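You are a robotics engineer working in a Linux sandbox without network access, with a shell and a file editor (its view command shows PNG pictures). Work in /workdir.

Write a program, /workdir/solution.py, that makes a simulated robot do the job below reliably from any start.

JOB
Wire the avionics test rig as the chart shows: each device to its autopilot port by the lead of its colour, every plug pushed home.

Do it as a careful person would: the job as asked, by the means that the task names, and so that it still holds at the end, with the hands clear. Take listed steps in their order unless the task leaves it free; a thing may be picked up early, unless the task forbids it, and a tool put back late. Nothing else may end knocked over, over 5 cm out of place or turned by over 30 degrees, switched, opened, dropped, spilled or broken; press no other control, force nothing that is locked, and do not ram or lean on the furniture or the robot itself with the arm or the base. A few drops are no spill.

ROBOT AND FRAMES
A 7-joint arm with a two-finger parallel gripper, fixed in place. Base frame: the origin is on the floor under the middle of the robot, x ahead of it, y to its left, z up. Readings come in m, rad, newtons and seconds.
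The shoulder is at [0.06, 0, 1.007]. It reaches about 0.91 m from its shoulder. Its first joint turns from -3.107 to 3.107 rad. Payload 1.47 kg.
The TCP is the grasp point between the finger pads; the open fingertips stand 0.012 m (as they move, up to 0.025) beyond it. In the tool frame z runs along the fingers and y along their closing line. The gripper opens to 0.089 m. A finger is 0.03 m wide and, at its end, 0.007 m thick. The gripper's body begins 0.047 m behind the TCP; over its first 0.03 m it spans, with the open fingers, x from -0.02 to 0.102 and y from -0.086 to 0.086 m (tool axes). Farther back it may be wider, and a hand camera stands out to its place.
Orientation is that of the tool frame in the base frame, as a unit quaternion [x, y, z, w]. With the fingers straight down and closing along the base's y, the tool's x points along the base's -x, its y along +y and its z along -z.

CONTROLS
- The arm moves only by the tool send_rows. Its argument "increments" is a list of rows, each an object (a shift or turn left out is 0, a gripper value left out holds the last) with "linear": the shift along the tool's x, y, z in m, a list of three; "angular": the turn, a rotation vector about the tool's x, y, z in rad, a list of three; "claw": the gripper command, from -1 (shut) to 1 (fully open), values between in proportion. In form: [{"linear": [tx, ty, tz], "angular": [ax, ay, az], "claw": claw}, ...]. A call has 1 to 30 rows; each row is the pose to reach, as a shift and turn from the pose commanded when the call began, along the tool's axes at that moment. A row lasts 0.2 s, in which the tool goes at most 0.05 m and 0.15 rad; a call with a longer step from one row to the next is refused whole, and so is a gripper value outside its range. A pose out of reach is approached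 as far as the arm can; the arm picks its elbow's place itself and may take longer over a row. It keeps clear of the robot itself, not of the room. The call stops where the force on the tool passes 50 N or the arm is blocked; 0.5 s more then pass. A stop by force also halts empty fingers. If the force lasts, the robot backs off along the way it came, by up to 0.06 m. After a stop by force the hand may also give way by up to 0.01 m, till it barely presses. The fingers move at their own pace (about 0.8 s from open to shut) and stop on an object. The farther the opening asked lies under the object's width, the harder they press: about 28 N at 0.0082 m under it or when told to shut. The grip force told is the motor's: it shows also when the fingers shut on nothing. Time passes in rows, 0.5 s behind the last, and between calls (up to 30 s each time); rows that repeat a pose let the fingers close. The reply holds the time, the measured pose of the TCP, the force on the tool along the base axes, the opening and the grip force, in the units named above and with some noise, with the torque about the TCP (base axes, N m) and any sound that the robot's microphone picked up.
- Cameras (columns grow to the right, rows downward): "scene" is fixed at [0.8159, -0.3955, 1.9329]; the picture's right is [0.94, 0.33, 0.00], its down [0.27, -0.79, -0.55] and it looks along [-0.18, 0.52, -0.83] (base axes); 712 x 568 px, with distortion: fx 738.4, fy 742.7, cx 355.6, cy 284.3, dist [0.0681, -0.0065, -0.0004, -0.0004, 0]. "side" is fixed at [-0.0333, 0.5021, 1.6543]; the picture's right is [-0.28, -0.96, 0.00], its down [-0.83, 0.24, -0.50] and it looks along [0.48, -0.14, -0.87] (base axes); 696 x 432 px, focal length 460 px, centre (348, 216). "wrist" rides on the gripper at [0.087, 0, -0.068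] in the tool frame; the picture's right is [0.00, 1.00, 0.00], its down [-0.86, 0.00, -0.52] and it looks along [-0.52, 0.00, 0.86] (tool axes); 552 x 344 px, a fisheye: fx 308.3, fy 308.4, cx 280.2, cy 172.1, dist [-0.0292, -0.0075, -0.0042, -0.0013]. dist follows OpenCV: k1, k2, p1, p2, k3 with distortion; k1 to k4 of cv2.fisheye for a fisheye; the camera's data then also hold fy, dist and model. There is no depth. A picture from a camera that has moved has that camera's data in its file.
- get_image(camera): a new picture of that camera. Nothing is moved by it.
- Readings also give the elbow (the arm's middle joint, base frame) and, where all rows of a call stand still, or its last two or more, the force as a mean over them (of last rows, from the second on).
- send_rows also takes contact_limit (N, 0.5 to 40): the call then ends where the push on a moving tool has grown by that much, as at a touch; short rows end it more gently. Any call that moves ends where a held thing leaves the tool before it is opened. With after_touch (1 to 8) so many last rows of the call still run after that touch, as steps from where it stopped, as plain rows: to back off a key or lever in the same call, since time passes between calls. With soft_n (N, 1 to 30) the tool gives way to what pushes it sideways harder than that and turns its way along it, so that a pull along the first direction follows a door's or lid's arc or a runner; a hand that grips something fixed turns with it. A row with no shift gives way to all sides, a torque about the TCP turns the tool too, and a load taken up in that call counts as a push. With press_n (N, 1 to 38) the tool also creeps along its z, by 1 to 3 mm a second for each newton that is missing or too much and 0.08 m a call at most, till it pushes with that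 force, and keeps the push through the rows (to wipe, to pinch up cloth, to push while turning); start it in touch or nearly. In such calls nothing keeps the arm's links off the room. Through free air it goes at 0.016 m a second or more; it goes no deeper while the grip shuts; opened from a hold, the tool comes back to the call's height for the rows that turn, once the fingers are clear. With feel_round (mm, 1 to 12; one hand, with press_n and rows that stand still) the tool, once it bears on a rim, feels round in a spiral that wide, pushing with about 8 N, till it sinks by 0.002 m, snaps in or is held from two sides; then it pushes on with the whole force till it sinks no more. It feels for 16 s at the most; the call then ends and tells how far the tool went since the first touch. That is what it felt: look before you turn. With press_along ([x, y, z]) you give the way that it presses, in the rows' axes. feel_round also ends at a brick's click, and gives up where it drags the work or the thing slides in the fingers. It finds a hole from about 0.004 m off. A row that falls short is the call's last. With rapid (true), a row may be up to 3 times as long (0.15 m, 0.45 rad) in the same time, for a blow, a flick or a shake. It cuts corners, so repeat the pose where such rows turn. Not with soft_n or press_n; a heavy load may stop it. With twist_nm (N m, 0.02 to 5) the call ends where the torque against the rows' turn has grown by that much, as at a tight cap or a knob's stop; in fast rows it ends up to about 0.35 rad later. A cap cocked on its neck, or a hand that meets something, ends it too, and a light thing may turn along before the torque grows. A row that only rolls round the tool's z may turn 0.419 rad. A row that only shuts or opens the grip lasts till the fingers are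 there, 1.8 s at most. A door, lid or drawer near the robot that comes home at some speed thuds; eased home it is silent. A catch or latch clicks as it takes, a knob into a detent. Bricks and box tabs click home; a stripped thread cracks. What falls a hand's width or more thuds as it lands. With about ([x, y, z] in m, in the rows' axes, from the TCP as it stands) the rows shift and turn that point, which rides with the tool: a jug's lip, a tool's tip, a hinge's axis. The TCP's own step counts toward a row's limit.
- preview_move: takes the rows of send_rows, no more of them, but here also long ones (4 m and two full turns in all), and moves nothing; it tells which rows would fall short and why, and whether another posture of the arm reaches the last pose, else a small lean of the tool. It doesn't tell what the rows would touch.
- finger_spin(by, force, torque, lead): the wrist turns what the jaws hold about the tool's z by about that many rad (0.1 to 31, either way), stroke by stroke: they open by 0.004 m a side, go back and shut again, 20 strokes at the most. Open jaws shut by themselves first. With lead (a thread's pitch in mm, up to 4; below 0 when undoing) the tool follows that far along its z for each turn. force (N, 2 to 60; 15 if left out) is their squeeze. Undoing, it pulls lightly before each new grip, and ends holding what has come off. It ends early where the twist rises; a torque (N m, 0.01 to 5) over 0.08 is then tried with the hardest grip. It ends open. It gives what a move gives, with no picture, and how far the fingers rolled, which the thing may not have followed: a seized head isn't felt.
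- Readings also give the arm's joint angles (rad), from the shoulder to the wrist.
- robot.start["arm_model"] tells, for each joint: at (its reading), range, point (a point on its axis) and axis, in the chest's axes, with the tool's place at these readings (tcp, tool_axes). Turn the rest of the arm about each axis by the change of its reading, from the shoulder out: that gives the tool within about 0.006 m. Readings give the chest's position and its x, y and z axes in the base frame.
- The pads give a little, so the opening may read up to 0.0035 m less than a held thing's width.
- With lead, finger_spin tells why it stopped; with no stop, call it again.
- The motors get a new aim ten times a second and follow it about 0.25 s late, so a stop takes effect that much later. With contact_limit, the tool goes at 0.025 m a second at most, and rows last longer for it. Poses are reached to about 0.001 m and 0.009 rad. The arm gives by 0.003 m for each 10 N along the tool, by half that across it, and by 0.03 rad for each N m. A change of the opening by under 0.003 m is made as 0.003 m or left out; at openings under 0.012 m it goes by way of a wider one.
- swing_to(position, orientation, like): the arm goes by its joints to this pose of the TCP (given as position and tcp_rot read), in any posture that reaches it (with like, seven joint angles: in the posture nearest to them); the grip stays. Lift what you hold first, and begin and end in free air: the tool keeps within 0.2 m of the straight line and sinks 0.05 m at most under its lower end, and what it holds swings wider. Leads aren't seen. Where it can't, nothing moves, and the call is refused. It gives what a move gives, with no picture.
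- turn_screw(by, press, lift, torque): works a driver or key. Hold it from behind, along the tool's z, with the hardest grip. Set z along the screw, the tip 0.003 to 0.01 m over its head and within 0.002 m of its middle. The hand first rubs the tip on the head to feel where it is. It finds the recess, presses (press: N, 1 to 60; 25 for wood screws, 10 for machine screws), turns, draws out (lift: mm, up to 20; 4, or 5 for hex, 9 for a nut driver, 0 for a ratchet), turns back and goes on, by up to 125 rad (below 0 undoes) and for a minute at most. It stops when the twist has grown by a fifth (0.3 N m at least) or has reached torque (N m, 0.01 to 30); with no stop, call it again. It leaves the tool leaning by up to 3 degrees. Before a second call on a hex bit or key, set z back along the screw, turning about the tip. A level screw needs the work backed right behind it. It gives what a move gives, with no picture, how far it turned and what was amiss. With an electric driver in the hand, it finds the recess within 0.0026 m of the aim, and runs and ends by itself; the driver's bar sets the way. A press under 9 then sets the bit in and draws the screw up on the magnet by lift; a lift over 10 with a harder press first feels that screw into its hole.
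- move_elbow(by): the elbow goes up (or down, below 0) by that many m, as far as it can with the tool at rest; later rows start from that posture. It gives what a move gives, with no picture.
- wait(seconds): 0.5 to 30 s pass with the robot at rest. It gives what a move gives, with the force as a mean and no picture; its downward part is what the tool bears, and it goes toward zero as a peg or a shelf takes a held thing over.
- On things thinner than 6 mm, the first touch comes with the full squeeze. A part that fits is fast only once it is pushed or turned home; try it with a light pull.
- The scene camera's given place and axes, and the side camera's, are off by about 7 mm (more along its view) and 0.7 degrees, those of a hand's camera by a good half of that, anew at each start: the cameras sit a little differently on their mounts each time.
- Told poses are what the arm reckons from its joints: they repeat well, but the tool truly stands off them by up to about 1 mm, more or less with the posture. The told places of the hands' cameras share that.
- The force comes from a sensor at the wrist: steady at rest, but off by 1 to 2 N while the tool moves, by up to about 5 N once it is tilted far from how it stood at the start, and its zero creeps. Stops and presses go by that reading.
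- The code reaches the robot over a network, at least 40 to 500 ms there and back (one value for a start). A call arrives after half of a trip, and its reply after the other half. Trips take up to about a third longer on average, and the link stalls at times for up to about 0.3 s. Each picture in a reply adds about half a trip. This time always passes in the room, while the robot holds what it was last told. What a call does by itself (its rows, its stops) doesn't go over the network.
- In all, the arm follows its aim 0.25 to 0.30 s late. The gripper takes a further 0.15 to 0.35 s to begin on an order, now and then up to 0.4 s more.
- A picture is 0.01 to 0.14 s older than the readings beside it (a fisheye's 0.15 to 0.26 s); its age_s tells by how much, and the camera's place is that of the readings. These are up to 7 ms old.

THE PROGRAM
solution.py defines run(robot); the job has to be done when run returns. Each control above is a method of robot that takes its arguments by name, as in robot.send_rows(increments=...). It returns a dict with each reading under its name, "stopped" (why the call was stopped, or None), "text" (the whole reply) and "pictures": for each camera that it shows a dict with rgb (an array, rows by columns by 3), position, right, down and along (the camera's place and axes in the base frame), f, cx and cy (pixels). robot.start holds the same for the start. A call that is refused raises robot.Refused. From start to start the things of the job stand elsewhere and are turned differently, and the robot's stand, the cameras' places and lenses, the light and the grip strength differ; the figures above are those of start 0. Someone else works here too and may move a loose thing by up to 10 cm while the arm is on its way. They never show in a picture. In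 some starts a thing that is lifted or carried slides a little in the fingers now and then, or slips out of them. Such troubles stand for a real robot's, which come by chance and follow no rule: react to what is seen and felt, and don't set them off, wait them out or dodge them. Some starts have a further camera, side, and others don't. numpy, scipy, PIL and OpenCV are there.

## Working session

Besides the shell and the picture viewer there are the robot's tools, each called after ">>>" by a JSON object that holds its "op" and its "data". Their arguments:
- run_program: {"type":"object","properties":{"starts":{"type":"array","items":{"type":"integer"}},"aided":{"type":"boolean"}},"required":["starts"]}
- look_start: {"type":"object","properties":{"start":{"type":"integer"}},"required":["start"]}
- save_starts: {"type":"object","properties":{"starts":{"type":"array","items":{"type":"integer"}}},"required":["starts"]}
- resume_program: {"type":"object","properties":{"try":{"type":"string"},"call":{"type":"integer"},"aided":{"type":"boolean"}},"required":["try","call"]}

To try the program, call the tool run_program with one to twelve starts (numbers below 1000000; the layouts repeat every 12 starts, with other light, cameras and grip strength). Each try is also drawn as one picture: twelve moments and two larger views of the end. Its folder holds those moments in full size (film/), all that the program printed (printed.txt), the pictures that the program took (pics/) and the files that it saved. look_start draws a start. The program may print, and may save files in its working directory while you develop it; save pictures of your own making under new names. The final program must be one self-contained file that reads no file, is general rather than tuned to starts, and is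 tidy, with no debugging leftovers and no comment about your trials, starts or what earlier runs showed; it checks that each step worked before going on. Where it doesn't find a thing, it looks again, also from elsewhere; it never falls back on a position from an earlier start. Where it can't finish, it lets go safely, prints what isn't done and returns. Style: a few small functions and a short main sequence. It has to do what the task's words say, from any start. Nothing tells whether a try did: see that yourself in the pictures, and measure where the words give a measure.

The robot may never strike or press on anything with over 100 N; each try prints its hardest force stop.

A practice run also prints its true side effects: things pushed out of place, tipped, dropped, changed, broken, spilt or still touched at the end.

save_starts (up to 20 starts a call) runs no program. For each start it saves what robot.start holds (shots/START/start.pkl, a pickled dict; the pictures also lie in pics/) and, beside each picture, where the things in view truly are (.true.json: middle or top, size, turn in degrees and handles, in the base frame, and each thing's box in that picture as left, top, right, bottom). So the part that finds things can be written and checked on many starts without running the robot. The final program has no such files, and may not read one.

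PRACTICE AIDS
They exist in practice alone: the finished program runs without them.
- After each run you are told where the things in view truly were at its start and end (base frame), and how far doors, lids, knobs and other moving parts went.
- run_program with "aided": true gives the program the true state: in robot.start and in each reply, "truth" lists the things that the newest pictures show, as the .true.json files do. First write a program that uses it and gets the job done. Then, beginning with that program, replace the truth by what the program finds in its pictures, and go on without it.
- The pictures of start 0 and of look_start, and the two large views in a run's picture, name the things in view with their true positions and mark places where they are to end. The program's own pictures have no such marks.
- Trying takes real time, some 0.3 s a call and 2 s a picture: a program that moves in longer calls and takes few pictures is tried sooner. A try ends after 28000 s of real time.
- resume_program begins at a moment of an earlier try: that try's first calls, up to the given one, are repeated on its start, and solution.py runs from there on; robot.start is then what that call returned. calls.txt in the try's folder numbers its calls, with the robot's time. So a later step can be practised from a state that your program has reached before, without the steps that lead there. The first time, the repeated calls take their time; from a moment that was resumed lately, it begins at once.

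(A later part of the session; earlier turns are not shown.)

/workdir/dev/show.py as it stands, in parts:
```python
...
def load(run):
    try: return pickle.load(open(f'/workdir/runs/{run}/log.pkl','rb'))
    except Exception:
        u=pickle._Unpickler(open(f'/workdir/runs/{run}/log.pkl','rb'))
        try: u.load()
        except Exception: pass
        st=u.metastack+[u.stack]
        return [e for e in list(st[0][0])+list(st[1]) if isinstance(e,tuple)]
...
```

```bash
cd /workdir; python - <<'E'
import pickle,numpy as np
from scipy.optimize import least_squares
R=pickle.load(open('tmp/land.pkl','rb'))
A=np.array([x[2:] for x in R])*1e3; col=np.array([x[1] for x in R])
px,ox,lane,far,goal,x,y,yaw,oy=A.T; side=np.sign(goal); bey=abs(far-goal)
def rep(name,f,p0):
    r=least_squares(lambda p:f(p)-x,p0,loss='soft_l1',f_scale=8); e=x-f(r.x)
    print(name,r.x.round(2),'mad %.1f std %.1f'%(np.median(abs(e)),e.std()),' '.join('%s %.0f±%.0f'%(c[0],np.median(e[col==c]),e[col==c].std()) for c in sorted(set(col)))); return f(r.x)
rep('old',lambda p:0.62*lane+0.38*ox-18*(bey<50)+0*p[0],[0.])
rep('lin',lambda p:p[0]*lane+p[1]*ox+p[2]+p[3]*(bey<50),[.6,.4,0,0])
rep('lin2',lambda p:p[0]*lane+p[1]*ox+p[2]+p[3]*(bey<50)+p[4]*px,[.6,.4,0,0,0])
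rep('lin3',lambda p:(p[0]+p[4]*(bey>50))*lane+(p[1]+p[5]*(bey>50))*ox+p[2]+p[3]*(bey>50),[.6,.4,0,0,0,0])
t=abs(goal-oy)-330
rep('trav',lambda p:(lambda w:(1-w)*(p[0]*lane+p[2]*(bey<50)+p[3])+w*ox)(np.exp(-(t+bey)/p[1])),[1,400,0,0])
my=goal-side*np.minimum(np.sqrt(315**2-(x+60)**2),360-bey)
for b in sorted(set(bey.round())): k=bey.round()==b; print(b,k.sum(),'dist %.0f±%.0f'%(np.median(abs(y-goal)[k]),abs(y-goal)[k].std()),'err %.0f'%np.median((side*(y-my))[k]))
import json,glob
d=json.load(open('shots/0/pics/000_scene.true.json')); print([(t['name'],t.get('top_z'),t.get('size')) for t in d['things'] if 'lead' not in t['name'] and 'plug' not in t['name']])
E
```

```text
old [0.] mad 9.2 std 16.5 b 0±16 g 2±16 o -17±23 p 5±12 r -4±15 y -6±9
lin [  0.51   0.42  -9.1  -24.14] mad 6.7 std 15.3 b -2±13 g 6±15 o -2±20 p 2±11 r 1±13 y -0±12
lin2 [  0.48   0.38  -7.78 -23.99   0.08] mad 7.3 std 15.0 b -3±14 g 5±15 o -1±18 p 4±12 r -1±12 y -0±13
lin3 [  0.45   0.44 -37.3   34.79   0.2   -0.11] mad 7.1 std 14.7 b -2±16 g 10±13 o 1±20 p 3±9 r -1±13 y -1±8
trav [  0.88 428.83 -49.48 -13.84] mad 5.6 std 12.9 b -2±9 g 4±11 o -2±21 p 0±8 r 4±12 y 0±9
0.0 97 dist 308±16 err 5
60.0 25 dist 284±7 err 3
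90.0 18 dist 267±7 err 3
120.0 9 dist 251±7 err -11
150.0 20 dist 220±3 err -10
180.0 1 dist 211±0 err -31
[]
```

```bash
cd /workdir; python dev/brief.py $(ls runs | grep ^013_ | grep -v -E "26|33") > tmp/b13.txt; grep -E "===|!|h-?[0-9].* h-?[0-9]" tmp/b13.txt | cut -c1-200; python dev/sv.py tmp/a.png 2 013_start27 2 14
```

```text
=== 013_start24 [0.5979 0.4057 0.7297 0.7846] [0.0018 0.0004 0.0047 -0.0016 -0.0079 0.0042] floor -0.5 z 729.2
=== 013_start25 [0.5964 0.3366 0.7292 0.7850] [0.0025 -0.0012 0.0031 0.0019 0.0006 0.0046] floor 0.3 z 729.5
53 95s 7 g(-56,74,75°,1.48) c13 S0 !take:at the green plug w26.0@59
=== 013_start27 [0.5582 -0.0355 0.7295 -0.0005] [-0.0009 0.0057 0.0053 -0.0070 0.0052 -0.0049] floor -0.1 z 729.4
120 308s 3 y(-112,-33,-63°,1.40) c27 E6 !take:right in the fingers w34.3@127
134 338s 3 y(-110,-30,-57°,1.40) c38 E9 !take:right in the fingers w34.1@141
148 368s 6 r(-122,19,78°,1.45) c7 S0 w16.5 pull-80,-72 !carry:red lead is caught w16.1@156 down
=== 013_start28 [0.6597 0.0139 0.7295 -0.0001] [0.0029 0.0005 -0.0018 -0.0013 0.0020 -0.0040] floor 0.2 z 729.7
=== 013_start29 [0.5585 0.0656 0.7297 0.0003] [0.0001 -0.0021 -0.0008 0.0005 0.0028 0.0087] floor 0.0 z 729.7
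219 437s AILERON o(-126,-63,81°,1.37) c0 S0 w16.0 pull-115,330 h-1.1,0.9,-0.2 p0 h-1.3,0.6,-0.2 p0 h-0.8,0.5,-0.3 p0 [snap x-19] P38
=== 013_start30 [0.4415 -0.4921 0.7294 -0.7857] [-0.0002 0.0003 -0.0024 0.0016 0.0022 0.0013] floor 0.4 z 729.8
96 210s 7 g(-77,76,84°,1.45) c32 E9 !take:right in the fingers w34.0@103
165 361s 6 r(-139,-8,78°,1.47) c89 E-9 !pick_up:plug is hemmed in w88.7@168
173 374s 6 r(-139,-8,78°,1.47) c101 E-9 !take:at the red plug w35.9@179
186 398s 6 r(-139,-9,78°,1.46) c132 S0 !take:at the red plug w26.0@192
199 421s AILERON o(-154,-44,93°,1.39) c6 S0 w15.6 pull-45,330 !carry:orange lead is caught w16.7@207 down
216 461s 6 r(-70,32,69°,1.27) c134 S18 !take:at the red plug w25.6@222
=== 013_start31 [0.5270 0.4061 0.7298 0.7863] [-0.0012 0.0011 -0.0070 -0.0079 0.0015 -0.0024] floor -0.3 z 729.5
=== 013_start32 [0.7095 -0.0359 0.7300 0.0005] [0.0008 -0.0001 -0.0092 -0.0041 -0.0051 0.0007] floor -0.5 z 729.5
=== 013_start34 [0.4403 -0.4196 0.7294 -0.7867] [-0.0003 0.0029 -0.0064 0.0081 -0.0010 -0.0025] floor 0.2 z 729.6
40 62s POWER r(-20,68,-99°,1.41) c29 E-6 w26.0 !set_down:out of the fingers w0.0@48
=== 013_start35 [0.6589 -0.0353 0.7290 0.0017] [0.0011 0.0024 -0.0062 -0.0068 0.0008 0.0020] floor -0.6 z 728.4
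46 76s COMPASS g(-27,32,-87°,1.42) c25 E0 w26.1 !set_down:out of the fingers w0.0@54
```

View /workdir/tmp/a.png

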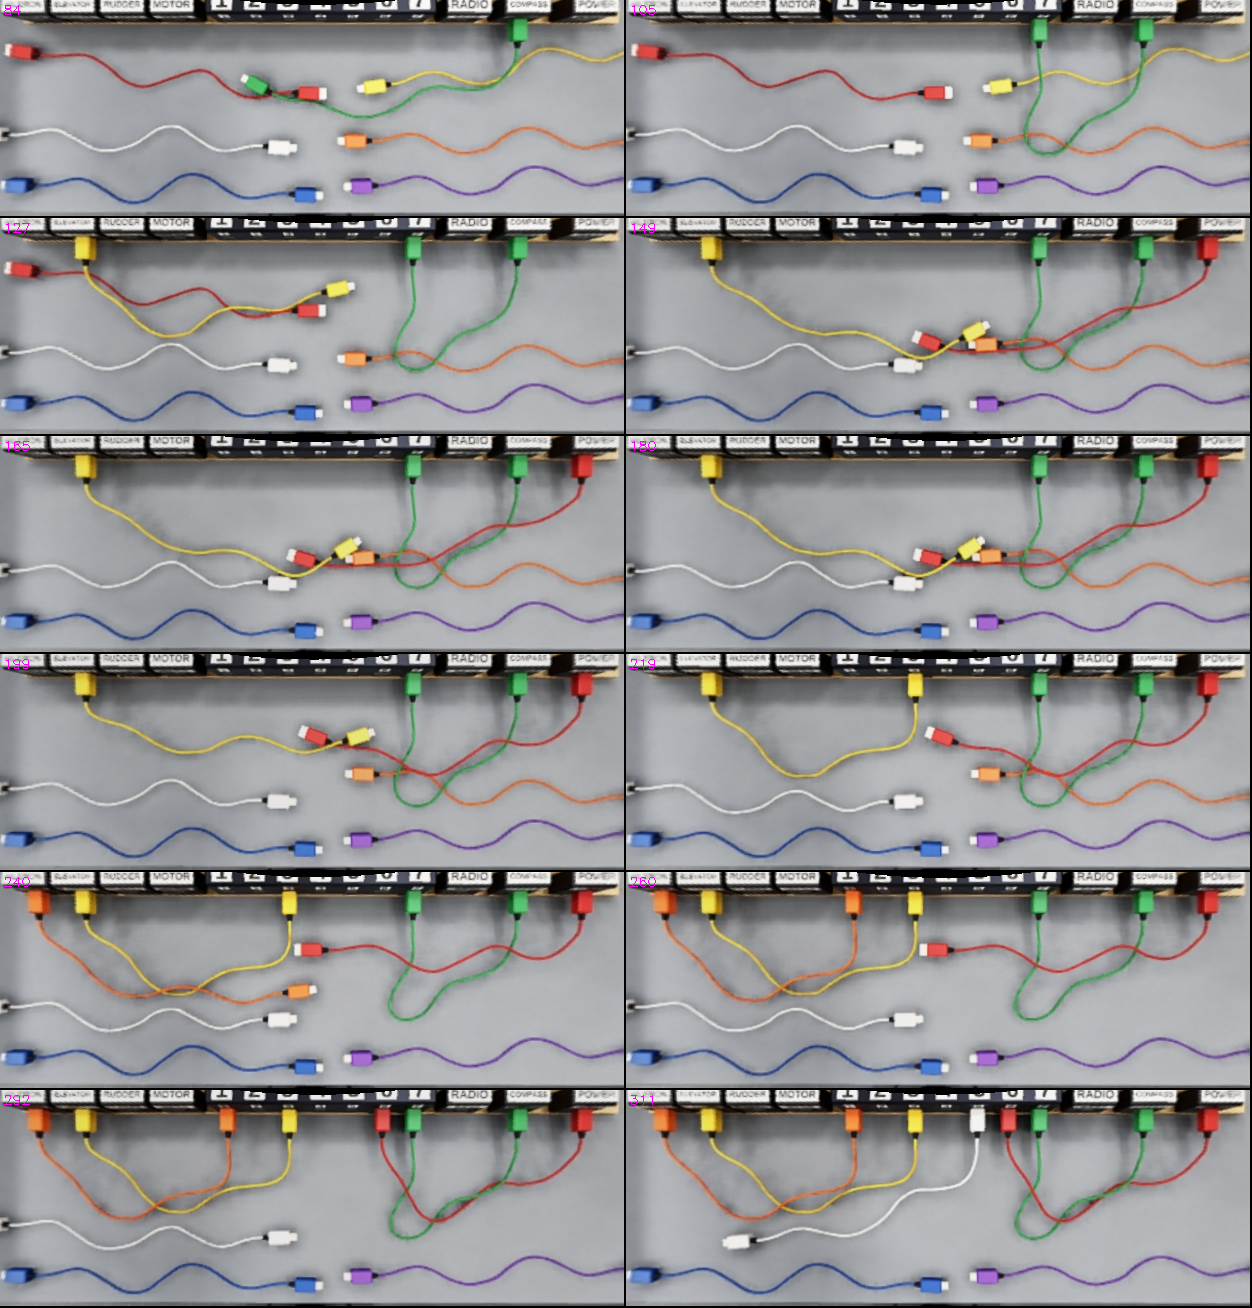

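```bash
cd /workdir; wc -l dev/sol.py; sed -n 1,420p dev/sol.py
```

```text
805 dev/sol.py
"""Wires the avionics test rig: each device to its autopilot port by the lead of its colour.

All planning is in the rig's frame: the origin is on the table under the mouth of port 4, x points
into the rig, y to the left and z up. A hand pose is (x, y, z, yaw, tilt); yaw is the way a held
plug points, and the fingers are tilted that way.
"""
from collections import namedtuple
from contextlib import suppress
from functools import lru_cache

import cv2
import numpy as np
from numpy.lib.stride_tricks import sliding_window_view
from scipy.ndimage import gaussian_filter1d
from scipy.optimize import differential_evolution, least_squares
from scipy.spatial.transform import Rotation

DEG = np.pi / 180
CHART = {"orange": ("AILERON", "1"), "yellow": ("ELEVATOR", "3"), "purple": ("RUDDER", "2"),
         "white": ("MOTOR", "5"), "blue": ("RADIO", "4"), "green": ("COMPASS", "7"), "red": ("POWER", "6")}
HUES = {"red": 358, "orange": 24, "yellow": 54, "green": 138, "blue": 215, "purple": 275}

# The rig, the leads and the fingers, in m.
DEVICES = {"AILERON": 0.33, "ELEVATOR": 0.275, "RUDDER": 0.22, "MOTOR": 0.165,
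           "RADIO": -0.165, "COMPASS": -0.23, "POWER": -0.305}
PORTS = {str(n): 0.036 * (4 - n) for n in range(1, 8)}
SOCKETS = {**DEVICES, **PORTS}
LABELS = [((0.0125, y, 0.0503), (0.0083, 0.024)) for y in DEVICES.values()] + \
         [((0.0168, y, 0.0553), (0.0115, 0.0115)) for y in PORTS.values()]
RIG_BOXES = [((-0.005, -0.385, 0), (0.2, 0.385, 0.009)), ((-0.001, -0.335, 0), (0.2, 0.36, 0.057))]
TABLE_HEIGHT, HOLE_HEIGHT, WORK_DEPTH = 0.73, 0.031, 0.235
HALF_LENGTH, HALF_WIDTH, PLUG_AXIS, TIP_LENGTH = 0.013, 0.008, 0.0065, 0.009
FINGER_LENGTH, FINGER_HALF_WIDTH, FULL_OPENING = 0.025, 0.015, 0.0889
NOSE, LEAD_LENGTH, CARRY_HEIGHT, REACH = HALF_LENGTH + TIP_LENGTH, 0.36, 0.052, 0.635
LOOK_TILT, FORWARD = 15 * DEG, np.array([1, 0, 0, 0, 0])
SIGHTINGS = [(-0.07, 0, 0.26, 0, 15), (-0.07, 0, 0.2, -25, 15), (-0.07, 0.22, 0.12, 0, 10), (-0.04, 0.1, 0.11, -90, 15),
             (-0.08, 0, 0.11, 0, 35), (-0.04, -0.1, 0.11, 90, 15), (-0.07, -0.2, 0.11, 0, 15)]
CELL, YAWS = 0.001, np.arange(-180, 180, 3) * DEG

Plug = namedtuple("Plug", "colour x y yaw score")
Grip = namedtuple("Grip", "plug pose")
Way = namedtuple("Way", "by_ends off")
PLUGGING_WAYS = [Way(False, 0), Way(False, -6)]
SHIFTING_WAYS = [Way(False, off) for off in (-13, 12, 18, 25)] + [Way(True, off) for off in range(-9, 10, 3)]


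class Failed(Exception):
    """A step did not work."""


class Caught(Failed):
    """A lead did not come along; its plug is best shifted before the next try."""


class NoseUp(Failed):
    """A plug pointed too far upward in the fingers; it is best taken with more tilt."""


def heading(yaw):
    return np.array([np.cos(yaw), np.sin(yaw), 0.0])


def spin(yaw):
    return Rotation.from_euler("z", yaw).as_matrix()


def wrap(angle):
    return (angle + np.pi) % (2 * np.pi) - np.pi


def grid(xs, ys, z):
    return np.stack(np.broadcast_arrays(xs[:, None], ys[None, :], z), -1)


STENCIL = grid(np.arange(-30, 31) * CELL, np.arange(-30, 31) * CELL, 0)


# ---------------------------------------------------------------- seeing

class View:
    """A picture with its camera placed in the rig's frame (x, y, z, yaw in the base frame)."""

    def __init__(self, picture, frame, mount=np.zeros(6)):
        self.picture = picture
        axes = Rotation.from_matrix(np.column_stack([picture[k] for k in ("right", "down", "along")]))
        self.place = spin(-frame[3]) @ (picture["position"] + axes.apply(mount[:3]) - frame[:3])
        self.axes = spin(-frame[3]) @ (axes * Rotation.from_rotvec(mount[3:])).as_matrix()

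    def project(self, points):
        p, q = self.picture, (np.asarray(points) - self.place) @ self.axes
        k = p.get("dist", np.zeros(5))
        off = np.hypot(q[..., 0], q[..., 1]) + 1e-12
        angle = np.minimum(np.arctan2(off, q[..., 2]), 1.3)
        if p.get("model") == "fisheye":
            radius = angle * np.polyval([k[3], k[2], k[1], k[0], 1], angle ** 2)
        else:
            r = np.tan(np.minimum(angle, 1.0))
            radius = r * np.polyval([k[4], k[1], k[0], 1], r ** 2)
        return q[..., :2] * (radius / off)[..., None] * (p["f"], p.get("fy", p["f"])) + (p["cx"], p["cy"])

    def sample(self, points):
        """The colours at a grid of points, and which of the points are in the picture."""
        rgb, uv = self.picture["rgb"], self.project(points).astype(np.float32)
        inside = ((uv > 1) & (uv < np.array(rgb.shape[1::-1]) - 2)).all(-1)
        return cv2.remap(rgb.astype(np.float32), uv[..., 0], uv[..., 1], cv2.INTER_LINEAR), inside

    def hidden(self, points, boxes):
        """Which points lie in or behind one of the boxes."""
        hit, ray = np.zeros(points.shape[:-1], bool), points - self.place + 1e-9
        for box in boxes:
            a, b = ((np.array(corner) - self.place) / ray for corner in box)
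            hit |= np.minimum(a, b).max(-1) < np.minimum(np.maximum(a, b).min(-1), 1)
        return hit


def label_pattern(step):
    """Weights for the row of white labels on their dark boxes, and the part of the pattern that counts."""
    fine = grid(np.arange(-0.009, 0.045, CELL), np.arange(-0.345, 0.366, CELL), 0)
    white, known = np.zeros(fine.shape[:2]), abs(fine[..., 1]) < 0.13
    for centre, half in LABELS:
        gap = abs(fine[..., :2] - centre[:2]) - half
        white[gap.max(-1) < 0] = 1
        known |= (gap[..., 1] < 0.005) & (fine[..., 0] < 0.026)
    return [cv2.resize(np.float32(a), None, fx=CELL / step, fy=CELL / step, interpolation=cv2.INTER_AREA)
            for a in ((white - white[known].mean()) * known, known)]


def match_rig(picture, frame, yaws, xs, ys, step):
    """Searches for the row of labels; gives the likely frames of the rig with their scores, the best first."""
    (pattern, known), view, matches = label_pattern(step), View(picture, frame), []
    for yaw in yaws:
        points = grid(np.arange(*xs, step), np.arange(*ys, step), 0.052) @ spin(yaw).T
        spots = cv2.morphologyEx(view.sample(points)[0].min(2), cv2.MORPH_TOPHAT, np.ones((1, int(0.066 / step))))
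        mean, square = (cv2.matchTemplate(a, known, cv2.TM_CCORR) / known.sum() for a in (spots, spots ** 2))
        score = cv2.matchTemplate(spots, pattern, cv2.TM_CCORR) / np.sqrt(
            (square - mean ** 2 + 200) * known.sum() * (pattern ** 2).sum())
        for _ in range(3):
            i, j = np.unravel_index(score.argmax(), score.shape)
            origin = points[i, j] + spin(yaw) @ (0.008, 0.344, -0.052)
            matches.append((score[i, j], np.r_[frame[:3] + spin(frame[3]) @ origin, frame[3] + yaw]))
            cv2.circle(score, (int(j), int(i)), int(0.08 / step), 0, -1)
    kept = []
    for score, found in sorted(matches, key=lambda match: -match[0]):
        if all(np.linalg.norm(found - other) > 0.08 for _, other in kept):
            kept.append((score, found))
    return kept


def find_label(view, centre, half, slack, step=0.0002):
    """The pixel of a label's middle, from its four edges; None where it is not plainly seen."""
    spans = [np.arange(-h - slack - 0.002, h + slack + 0.002, step) for h in half]
    rgb, inside = view.sample(grid(*spans, 0) + centre)
    ray = view.place - centre
    if not inside.all() or ray[2] / (ray @ ray) < 2.5:
        return None
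    found, shifts = np.array(centre), np.arange(-slack, slack, 0.00005)
    for axis in (0, 1):
        band = np.compress(abs(spans[1 - axis]) < 0.8 * half[1 - axis], rgb.min(2), 1 - axis)
        profile = np.percentile(band, 80, 1 - axis)
        slope = gaussian_filter1d(profile / profile.max(), 3, order=1) / step
        rise, fall = (side * np.interp(shifts - side * half[axis], spans[axis], slope) for side in (1, -1))
        best = np.argmax(rise + fall)
        if min(rise[best], fall[best]) < 100 or best in (0, len(shifts) - 1):
            return None
        found[axis] += shifts[best]
    return view.project(found)


def fit_rig(pictures, frame, mount, spread, slack):
    """Refines the rig's frame and the camera's mount, within their spread, so that the labels fit."""
    start = state = np.r_[frame, mount]
    for slack in (slack, 0.002):
        seen = []
        for picture in pictures:
            view = View(picture, state[:4], state[4:])
            pairs = [(centre, find_label(view, centre, half, slack)) for centre, half in LABELS]
            pairs = [pair for pair in pairs if pair[1] is not None]
            if pairs:
                seen.append((picture, *map(np.array, zip(*pairs))))
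        if len(seen) < len(pictures):
            raise Failed("the rig's labels are not where they were")

        def misfit(change):
            s = start + change * spread
            errors = [View(picture, s[:4], s[4:]).project(centres) - pixels for picture, centres, pixels in seen]
            return np.r_[np.concatenate(errors).ravel() / 0.4, change]

        state = start + least_squares(misfit, (state - start) / spread, loss="soft_l1").x * spread
    return state[:4], state[4:]


def colour_maps(view, points, boxes):
    """For a grid of points: how much each looks like each lead's colour, and like black."""
    rgb, seen = view.sample(points)
    seen &= ~view.hidden(points, boxes)
    table = np.percentile(rgb[seen & (points[..., 0] > -WORK_DEPTH)], 60, axis=0).astype(np.float32)
    hue, saturation, value = cv2.split(cv2.cvtColor(rgb / table, cv2.COLOR_RGB2HSV))
    vivid = np.clip((saturation - 0.2) / 0.2, 0, 1) * (value > 0.4) * seen
    nearest = np.argmin([abs(wrap((hue - h) * DEG)) for h in HUES.values()], 0)
    maps = {colour: vivid * (nearest == n) for n, colour in enumerate(HUES)}
    grey = np.where(seen & (value > 0.7) & (saturation < 0.2), 100 * (rgb / table).min(2), 100)
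    ground = cv2.medianBlur(np.uint8(grey.clip(0, 255)), 61).astype(np.float32)
    headroom = np.clip(0.7 * (25500 / table.max() - ground), 4, 25)
    maps["white"] = np.clip((grey - ground) / headroom, 0, 1) * (grey != 100) * (value > 0.9)
    maps["black"] = np.clip((0.65 - value) / 0.35, 0, 1) * seen
    return maps


def patch(points, x, y, yaw, along, across):
    """How much of each grid cell lies in a rectangle, given by its spans along and across a heading."""
    u, v, _ = np.moveaxis((points - (x, y, 0)) @ spin(yaw), -1, 0)
    margin = np.minimum(np.minimum(u - along[0], along[1] - u), np.minimum(v - across[0], across[1] - v))
    return np.clip(margin / CELL + 0.5, 0, 1)


@lru_cache(None)
def plug_patterns(colour):
    """For each yaw, weights for the maps of the colour, white and black: a plug's body, pale tip and strain relief."""
    length, width, patterns = HALF_LENGTH, HALF_WIDTH, []
    for yaw in YAWS:
        body, around, tip, relief = (patch(STENCIL, 0, 0, yaw, along, (-side, side)) for along, side in (
            ((-length, length), width), ((-length - 0.005, length + 0.005), width + 0.005),
            ((length, length + TIP_LENGTH), 0.005), ((-length - 0.006, -length), 0.003)))
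        around = (around - body) * (1 - tip * (colour == "white"))
        body, around, tip, relief = (a / a.sum() for a in (body, around, tip, relief))
        patterns.append(np.stack([body - 0.8 * around, 0.25 * tip, 0.4 * (relief - tip)]).ravel())
    return np.float32(patterns)


def find_plugs(maps, points, colour):
    """The plugs of one colour in the maps, the plainest first."""
    layers = np.pad(np.float32([maps[colour], maps["white"], maps["black"]]), ((0, 0), (38, 38), (38, 38)))
    mass, plugs = cv2.GaussianBlur(np.float32(maps[colour]), (0, 0), 5), []
    while mass.max() > 0.35 and len(plugs) < 25:
        i, j = np.unravel_index(mass.argmax(), mass.shape)
        windows = sliding_window_view(layers[:, i:i + 77, j:j + 77], (3, 61, 61)).reshape(17 * 17, -1)
        scores = plug_patterns(colour) @ windows.T
        n, di, dj = np.unravel_index(scores.argmax(), (len(YAWS), 17, 17))
        x, y = points[i, j, :2] + (np.array([di, dj]) - 8) * CELL
        plugs.append(Plug(colour, x, y, YAWS[n], scores.max()))
        cv2.circle(mass, (int(j), int(i)), 20, 0, -1)
    return distinct(plugs)


def distinct(plugs):
    """The plain ones of the plugs, each only once."""
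    kept = []
    for plug in sorted(plugs, key=lambda p: -p.score):
        new = all(k.colour != plug.colour or apart(k, plug) > 0.02 for k in kept)
        if new and plug.score > 0.8 and plug.x > -WORK_DEPTH - 0.015:
            kept.append(plug)
    return kept


def apart(a, b):
    return np.hypot(a.x - b.x, a.y - b.y)


def plug_edges(colour):
    """For each edge of a plug seen from the front: points just outside it, just inside it, and amid its part."""
    side, top = (7.3, 3.1) if colour == "red" else (4.77, 1.7)
    tip, body = (17, 0, top), (-4, 0, 6.5)
    edges = [((u, -v, w), (u, v, w), (out, 0, 0), part) for u, v, w, out, part in (
        (22.4, 3, top, 1, tip), (22.4, 3, -top, 1, tip), (13, 3, top, -1, tip), (-11.7, 5.5, 6.5, -1, body),
        (-21.7, 1, 1, -1, (-19.5, 0, 1)))]
    edges += [((u, out * v, w), (u + 4.5, out * v, w), (0, out, 0), part) for out in (1, -1)
              for u, v, w, part in ((16.5, side, top, tip), (7, 8.1, 5, body))]
    return np.array([[np.linspace(a, b, 5) + 0.4 * np.array(out), np.linspace(a, b, 5) - 0.4 * np.array(out), [part] * 5]
                     for a, b, out, part in edges]) / 1000


def find_held_plug(view, colour, expected):
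    """The middle and the upward pitch of the plug in the fingers, from its edges; in doubt, it is held level."""
    edges = plug_edges(colour)

    def misfit(guesses):
        turns = Rotation.from_euler("y", -guesses[3:].T).as_matrix()
        points = np.einsum("nij,kj->nki", turns, edges.reshape(-1, 3)) + (expected + guesses[:3].T)[:, None]
        rgb = view.sample(points)[0].reshape(-1, *edges.shape)
        outside, inside = np.moveaxis(np.linalg.norm(rgb[:, :, :2] - rgb[:, :, 2:], axis=-1).mean(-1), -1, 0)
        contrast = np.log(20 + (outside - inside).clip(0))
        level = 1 / (1 + (guesses[2] / 0.0012) ** 2 + (guesses[3] / (1.5 * DEG)) ** 2)
        return -level - contrast[:, :2].max(1) - contrast[:, 2:].sum(1)

    bounds = [(-0.01, 0.01), (-0.003, 0.003), (-0.012, 0.018), (-20 * DEG, 30 * DEG)]
    best = differential_evolution(misfit, bounds, strategy="randtobest1bin", maxiter=70, popsize=80, tol=0, seed=0,
                                  polish=False, updating="deferred", vectorized=True).x
    return expected + best[:3], best[3]


def filled_sockets(view):
    """The sockets at whose mouth a plug of the right colour is seen."""
    points = grid(np.arange(-0.12, 0, CELL), np.arange(-0.35, 0.37, CELL), HOLE_HEIGHT + 0.006)
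    maps = colour_maps(view, points, [])
    return {socket for colour, pair in CHART.items() for socket in pair if np.average(
        maps[colour], weights=patch(points, 0, SOCKETS[socket], 0, (-0.016, -0.004), (-0.005, 0.005))) > 0.5}


class Table:
    """What one picture shows of the table: a map of each colour, and the loose plugs."""

    def __init__(self, view, xs, ys, seated):
        self.seated, self.points = set(seated), grid(np.arange(*xs, CELL), np.arange(*ys, CELL), PLUG_AXIS)
        sockets = [((-0.036, SOCKETS[s] - 0.011, 0.022), (0, SOCKETS[s] + 0.011, 0.039)) for s in seated]
        self.maps = colour_maps(view, self.points, RIG_BOXES + sockets)
        self.plugs = [plug for colour in CHART if not self.seated.issuperset(CHART[colour])
                      for plug in find_plugs(self.maps, self.points, colour)]

    def cells(self, points):
        index = np.rint((points[..., :2] - self.points[0, 0, :2]) / CELL).astype(int)
        return tuple(np.moveaxis(index.clip(0, np.array(self.points.shape[:2]) - 1), -1, 0))

    def clutter(self, plug, points):
        """What is at these points besides the plug's own lead: tall things, low things, hanging cords, any cords."""
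        x, y, cells = points[..., 0], points[..., 1], self.cells(points)
        low, tall = ((x > box[0][0]) & (y > box[0][1]) & (y < box[1][1]) for box in RIG_BOXES)
        for socket in self.seated:
            tall |= (x > -0.028) & (abs(y - SOCKETS[socket]) < HALF_WIDTH)
        for other in self.plugs:
            if other.colour != plug.colour or apart(other, plug) > 0.015:
                low |= patch(points, other.x, other.y, other.yaw, (-0.018, 0.023), (-HALF_WIDTH, HALF_WIDTH)) > 0
        cords = {colour: self.maps[colour][cells] > 0.6 for colour in CHART if colour != plug.colour}
        if "white" in cords:
            cords["white"] &= patch(points, plug.x, plug.y, plug.yaw, (0.009, 0.027), (-0.01, 0.01)) == 0
        hanging = [cord & (x > -0.085) for colour, cord in cords.items() if self.seated.intersection(CHART[colour])]
        return tall, low, np.any(hanging + [np.zeros_like(low)], 0), np.any(list(cords.values()), 0)

    def crowding(self, plug, yaw, doubt):
        """For each point, how crowded the plug would be if it lay about there at this yaw."""
        tall, low, hanging, cords = self.clutter(plug, self.points)
        barred = cv2.dilate(np.uint8(tall), np.ones((41, 41))) | (self.points[..., 0] < -WORK_DEPTH)
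        room, bed = (patch(STENCIL, 0, 0, yaw, (-0.026, 0.024), (-side, side)) for side in (0.024, 0.011))
        cost = cv2.filter2D(np.float32(barred | low | hanging), -1, room) + cv2.filter2D(np.float32(cords), -1, bed) / 2
        return cv2.GaussianBlur(cost, (0, 0), doubt / CELL)

    def free_place(self, plug, x, y, yaw):
        """A free place for the plug near a point, which does not stretch a lead that is plugged in."""
        xs, ys = self.points[..., 0], self.points[..., 1]
        cost = self.crowding(plug, yaw, 0.005) + 400 * np.hypot(xs - x, ys - y)
        for socket in self.seated.intersection(CHART.get(plug.colour, ())):
            cost += 1e4 * (np.hypot(xs, ys - SOCKETS[socket]) - max(0.29, np.hypot(x, y - SOCKETS[socket]))).clip(0)
        return self.points[np.unravel_index(cost.argmin(), cost.shape)][:2]


# ---------------------------------------------------------------- moving

class Hand:
    """Moves the tool through poses given in the rig's frame."""

    def __init__(self, robot):
        self.robot, self.frame, self.mount, self.floor = robot, None, np.zeros(6), 0
        self.shoulder = np.array(robot.start["chest position"]) + (0.06, 0, 0)
        self.sounds, self.snapped, self.pops = "", set(), 0
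        self.read(robot.start)

    def read(self, reply, goal=None):
        """Takes in a reply, and keeps track of the pose that the arm was last told, which its rows start from."""
        self.reply, self.opening, stopped = reply, reply["gripper_width"], reply.get("stopped")
        position, turn = self.aim = np.array(reply["position"]), Rotation.from_quat(reply["tcp_rot"])
        self.sounds += str(reply.get("heard"))
        self.pops += str(reply.get("heard")).count("pop")
        if goal and not stopped:
            shift, twist = position - goal[0], (goal[1].inv() * turn).as_rotvec()
            if "out of reach" in reply["text"] and np.linalg.norm(shift) > 0.005:
                raise Failed("a pose is out of the arm's reach")
            if np.linalg.norm(shift) < 0.0015 and np.linalg.norm(twist) < 0.015:
                self.aim = goal[0] + 0.3 * shift, goal[1] * Rotation.from_rotvec(0.3 * twist)
        return stopped

    def to_base(self, pose):
        return (self.frame[:3] + spin(self.frame[3]) @ pose[:3],
                Rotation.from_euler("ZXY", [self.frame[3] + pose[3], np.pi, pose[4]]))

    def bearing(self, pose):
        x, y, _ = self.to_base(pose)[0] - self.shoulder
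        return np.arctan2(y, x)

    def unwound(self, pose):
        """The same pose, with its yaw inside the range of the wrist."""
        ahead = self.bearing(pose) - self.frame[3]
        return np.r_[pose[:3], ahead + wrap(pose[3] - ahead), pose[4]]

    @property
    def pose(self):
        x, y, z = (spin(-self.frame[3]) @ Rotation.from_quat(self.reply["tcp_rot"]).as_matrix()).T
        place = spin(-self.frame[3]) @ (self.reply["position"] - self.frame[:3])
        return self.unwound(np.r_[place, np.arctan2(y[0], -y[1]), np.arctan2(x[2], -z[2])])

    def stretch(self, pose):
        """How far the wrist's centre would be from the shoulder; the arm gives 0.649 m."""
        position, turn = self.to_base(pose)
        along = turn.apply((0, 0, 1))
        arm = position - 0.247 * along - self.shoulder
        return np.hypot(arm @ along, np.linalg.norm(np.cross(arm, along)) - 0.076)

    def swing(self, *pose):
        """Goes to a pose in free air, with the elbow up."""
        position, turn = self.to_base(pose)
        bearing = self.bearing(pose)
        like = [bearing, 0.1, 0, 2.1, 0, 0.8, wrap(bearing - self.frame[3] - pose[3])]
        self.read(self.robot.swing_to(position=position.tolist(), orientation=turn.as_quat().tolist(), like=like))

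    def go(self, *poses, opening=None, step=0.04, rest=0, **limits):
        """Goes straight from pose to pose; tells whether a touch stopped it on the way."""
        path = [self.pose]
        for pose in map(self.unwound, poses):
            gap = pose - path[-1]
            count = int(max(np.linalg.norm(gap[:3]) / step, np.linalg.norm(gap[3:]) / 0.12)) + 1
            path += list(np.linspace(path[-1], pose, count + 1)[1:])
        path = [self.to_base(pose) for pose in path[1:] + path[-1:] * rest]
        claw = {} if opening is None else {"claw": 2 * opening / FULL_OPENING - 1}
        while path:
            part, back = path[:30], self.aim[1].inv()
            rows = [{"linear": back.apply(position - self.aim[0]).tolist(),
                     "angular": (back * turn).as_rotvec().tolist(), **claw} for position, turn in part]
            stopped = self.read(self.robot.send_rows(increments=rows, **limits), part[-1])
            if not stopped:
                path = path[30:]
            elif "left the tool" not in stopped:
                return True
```

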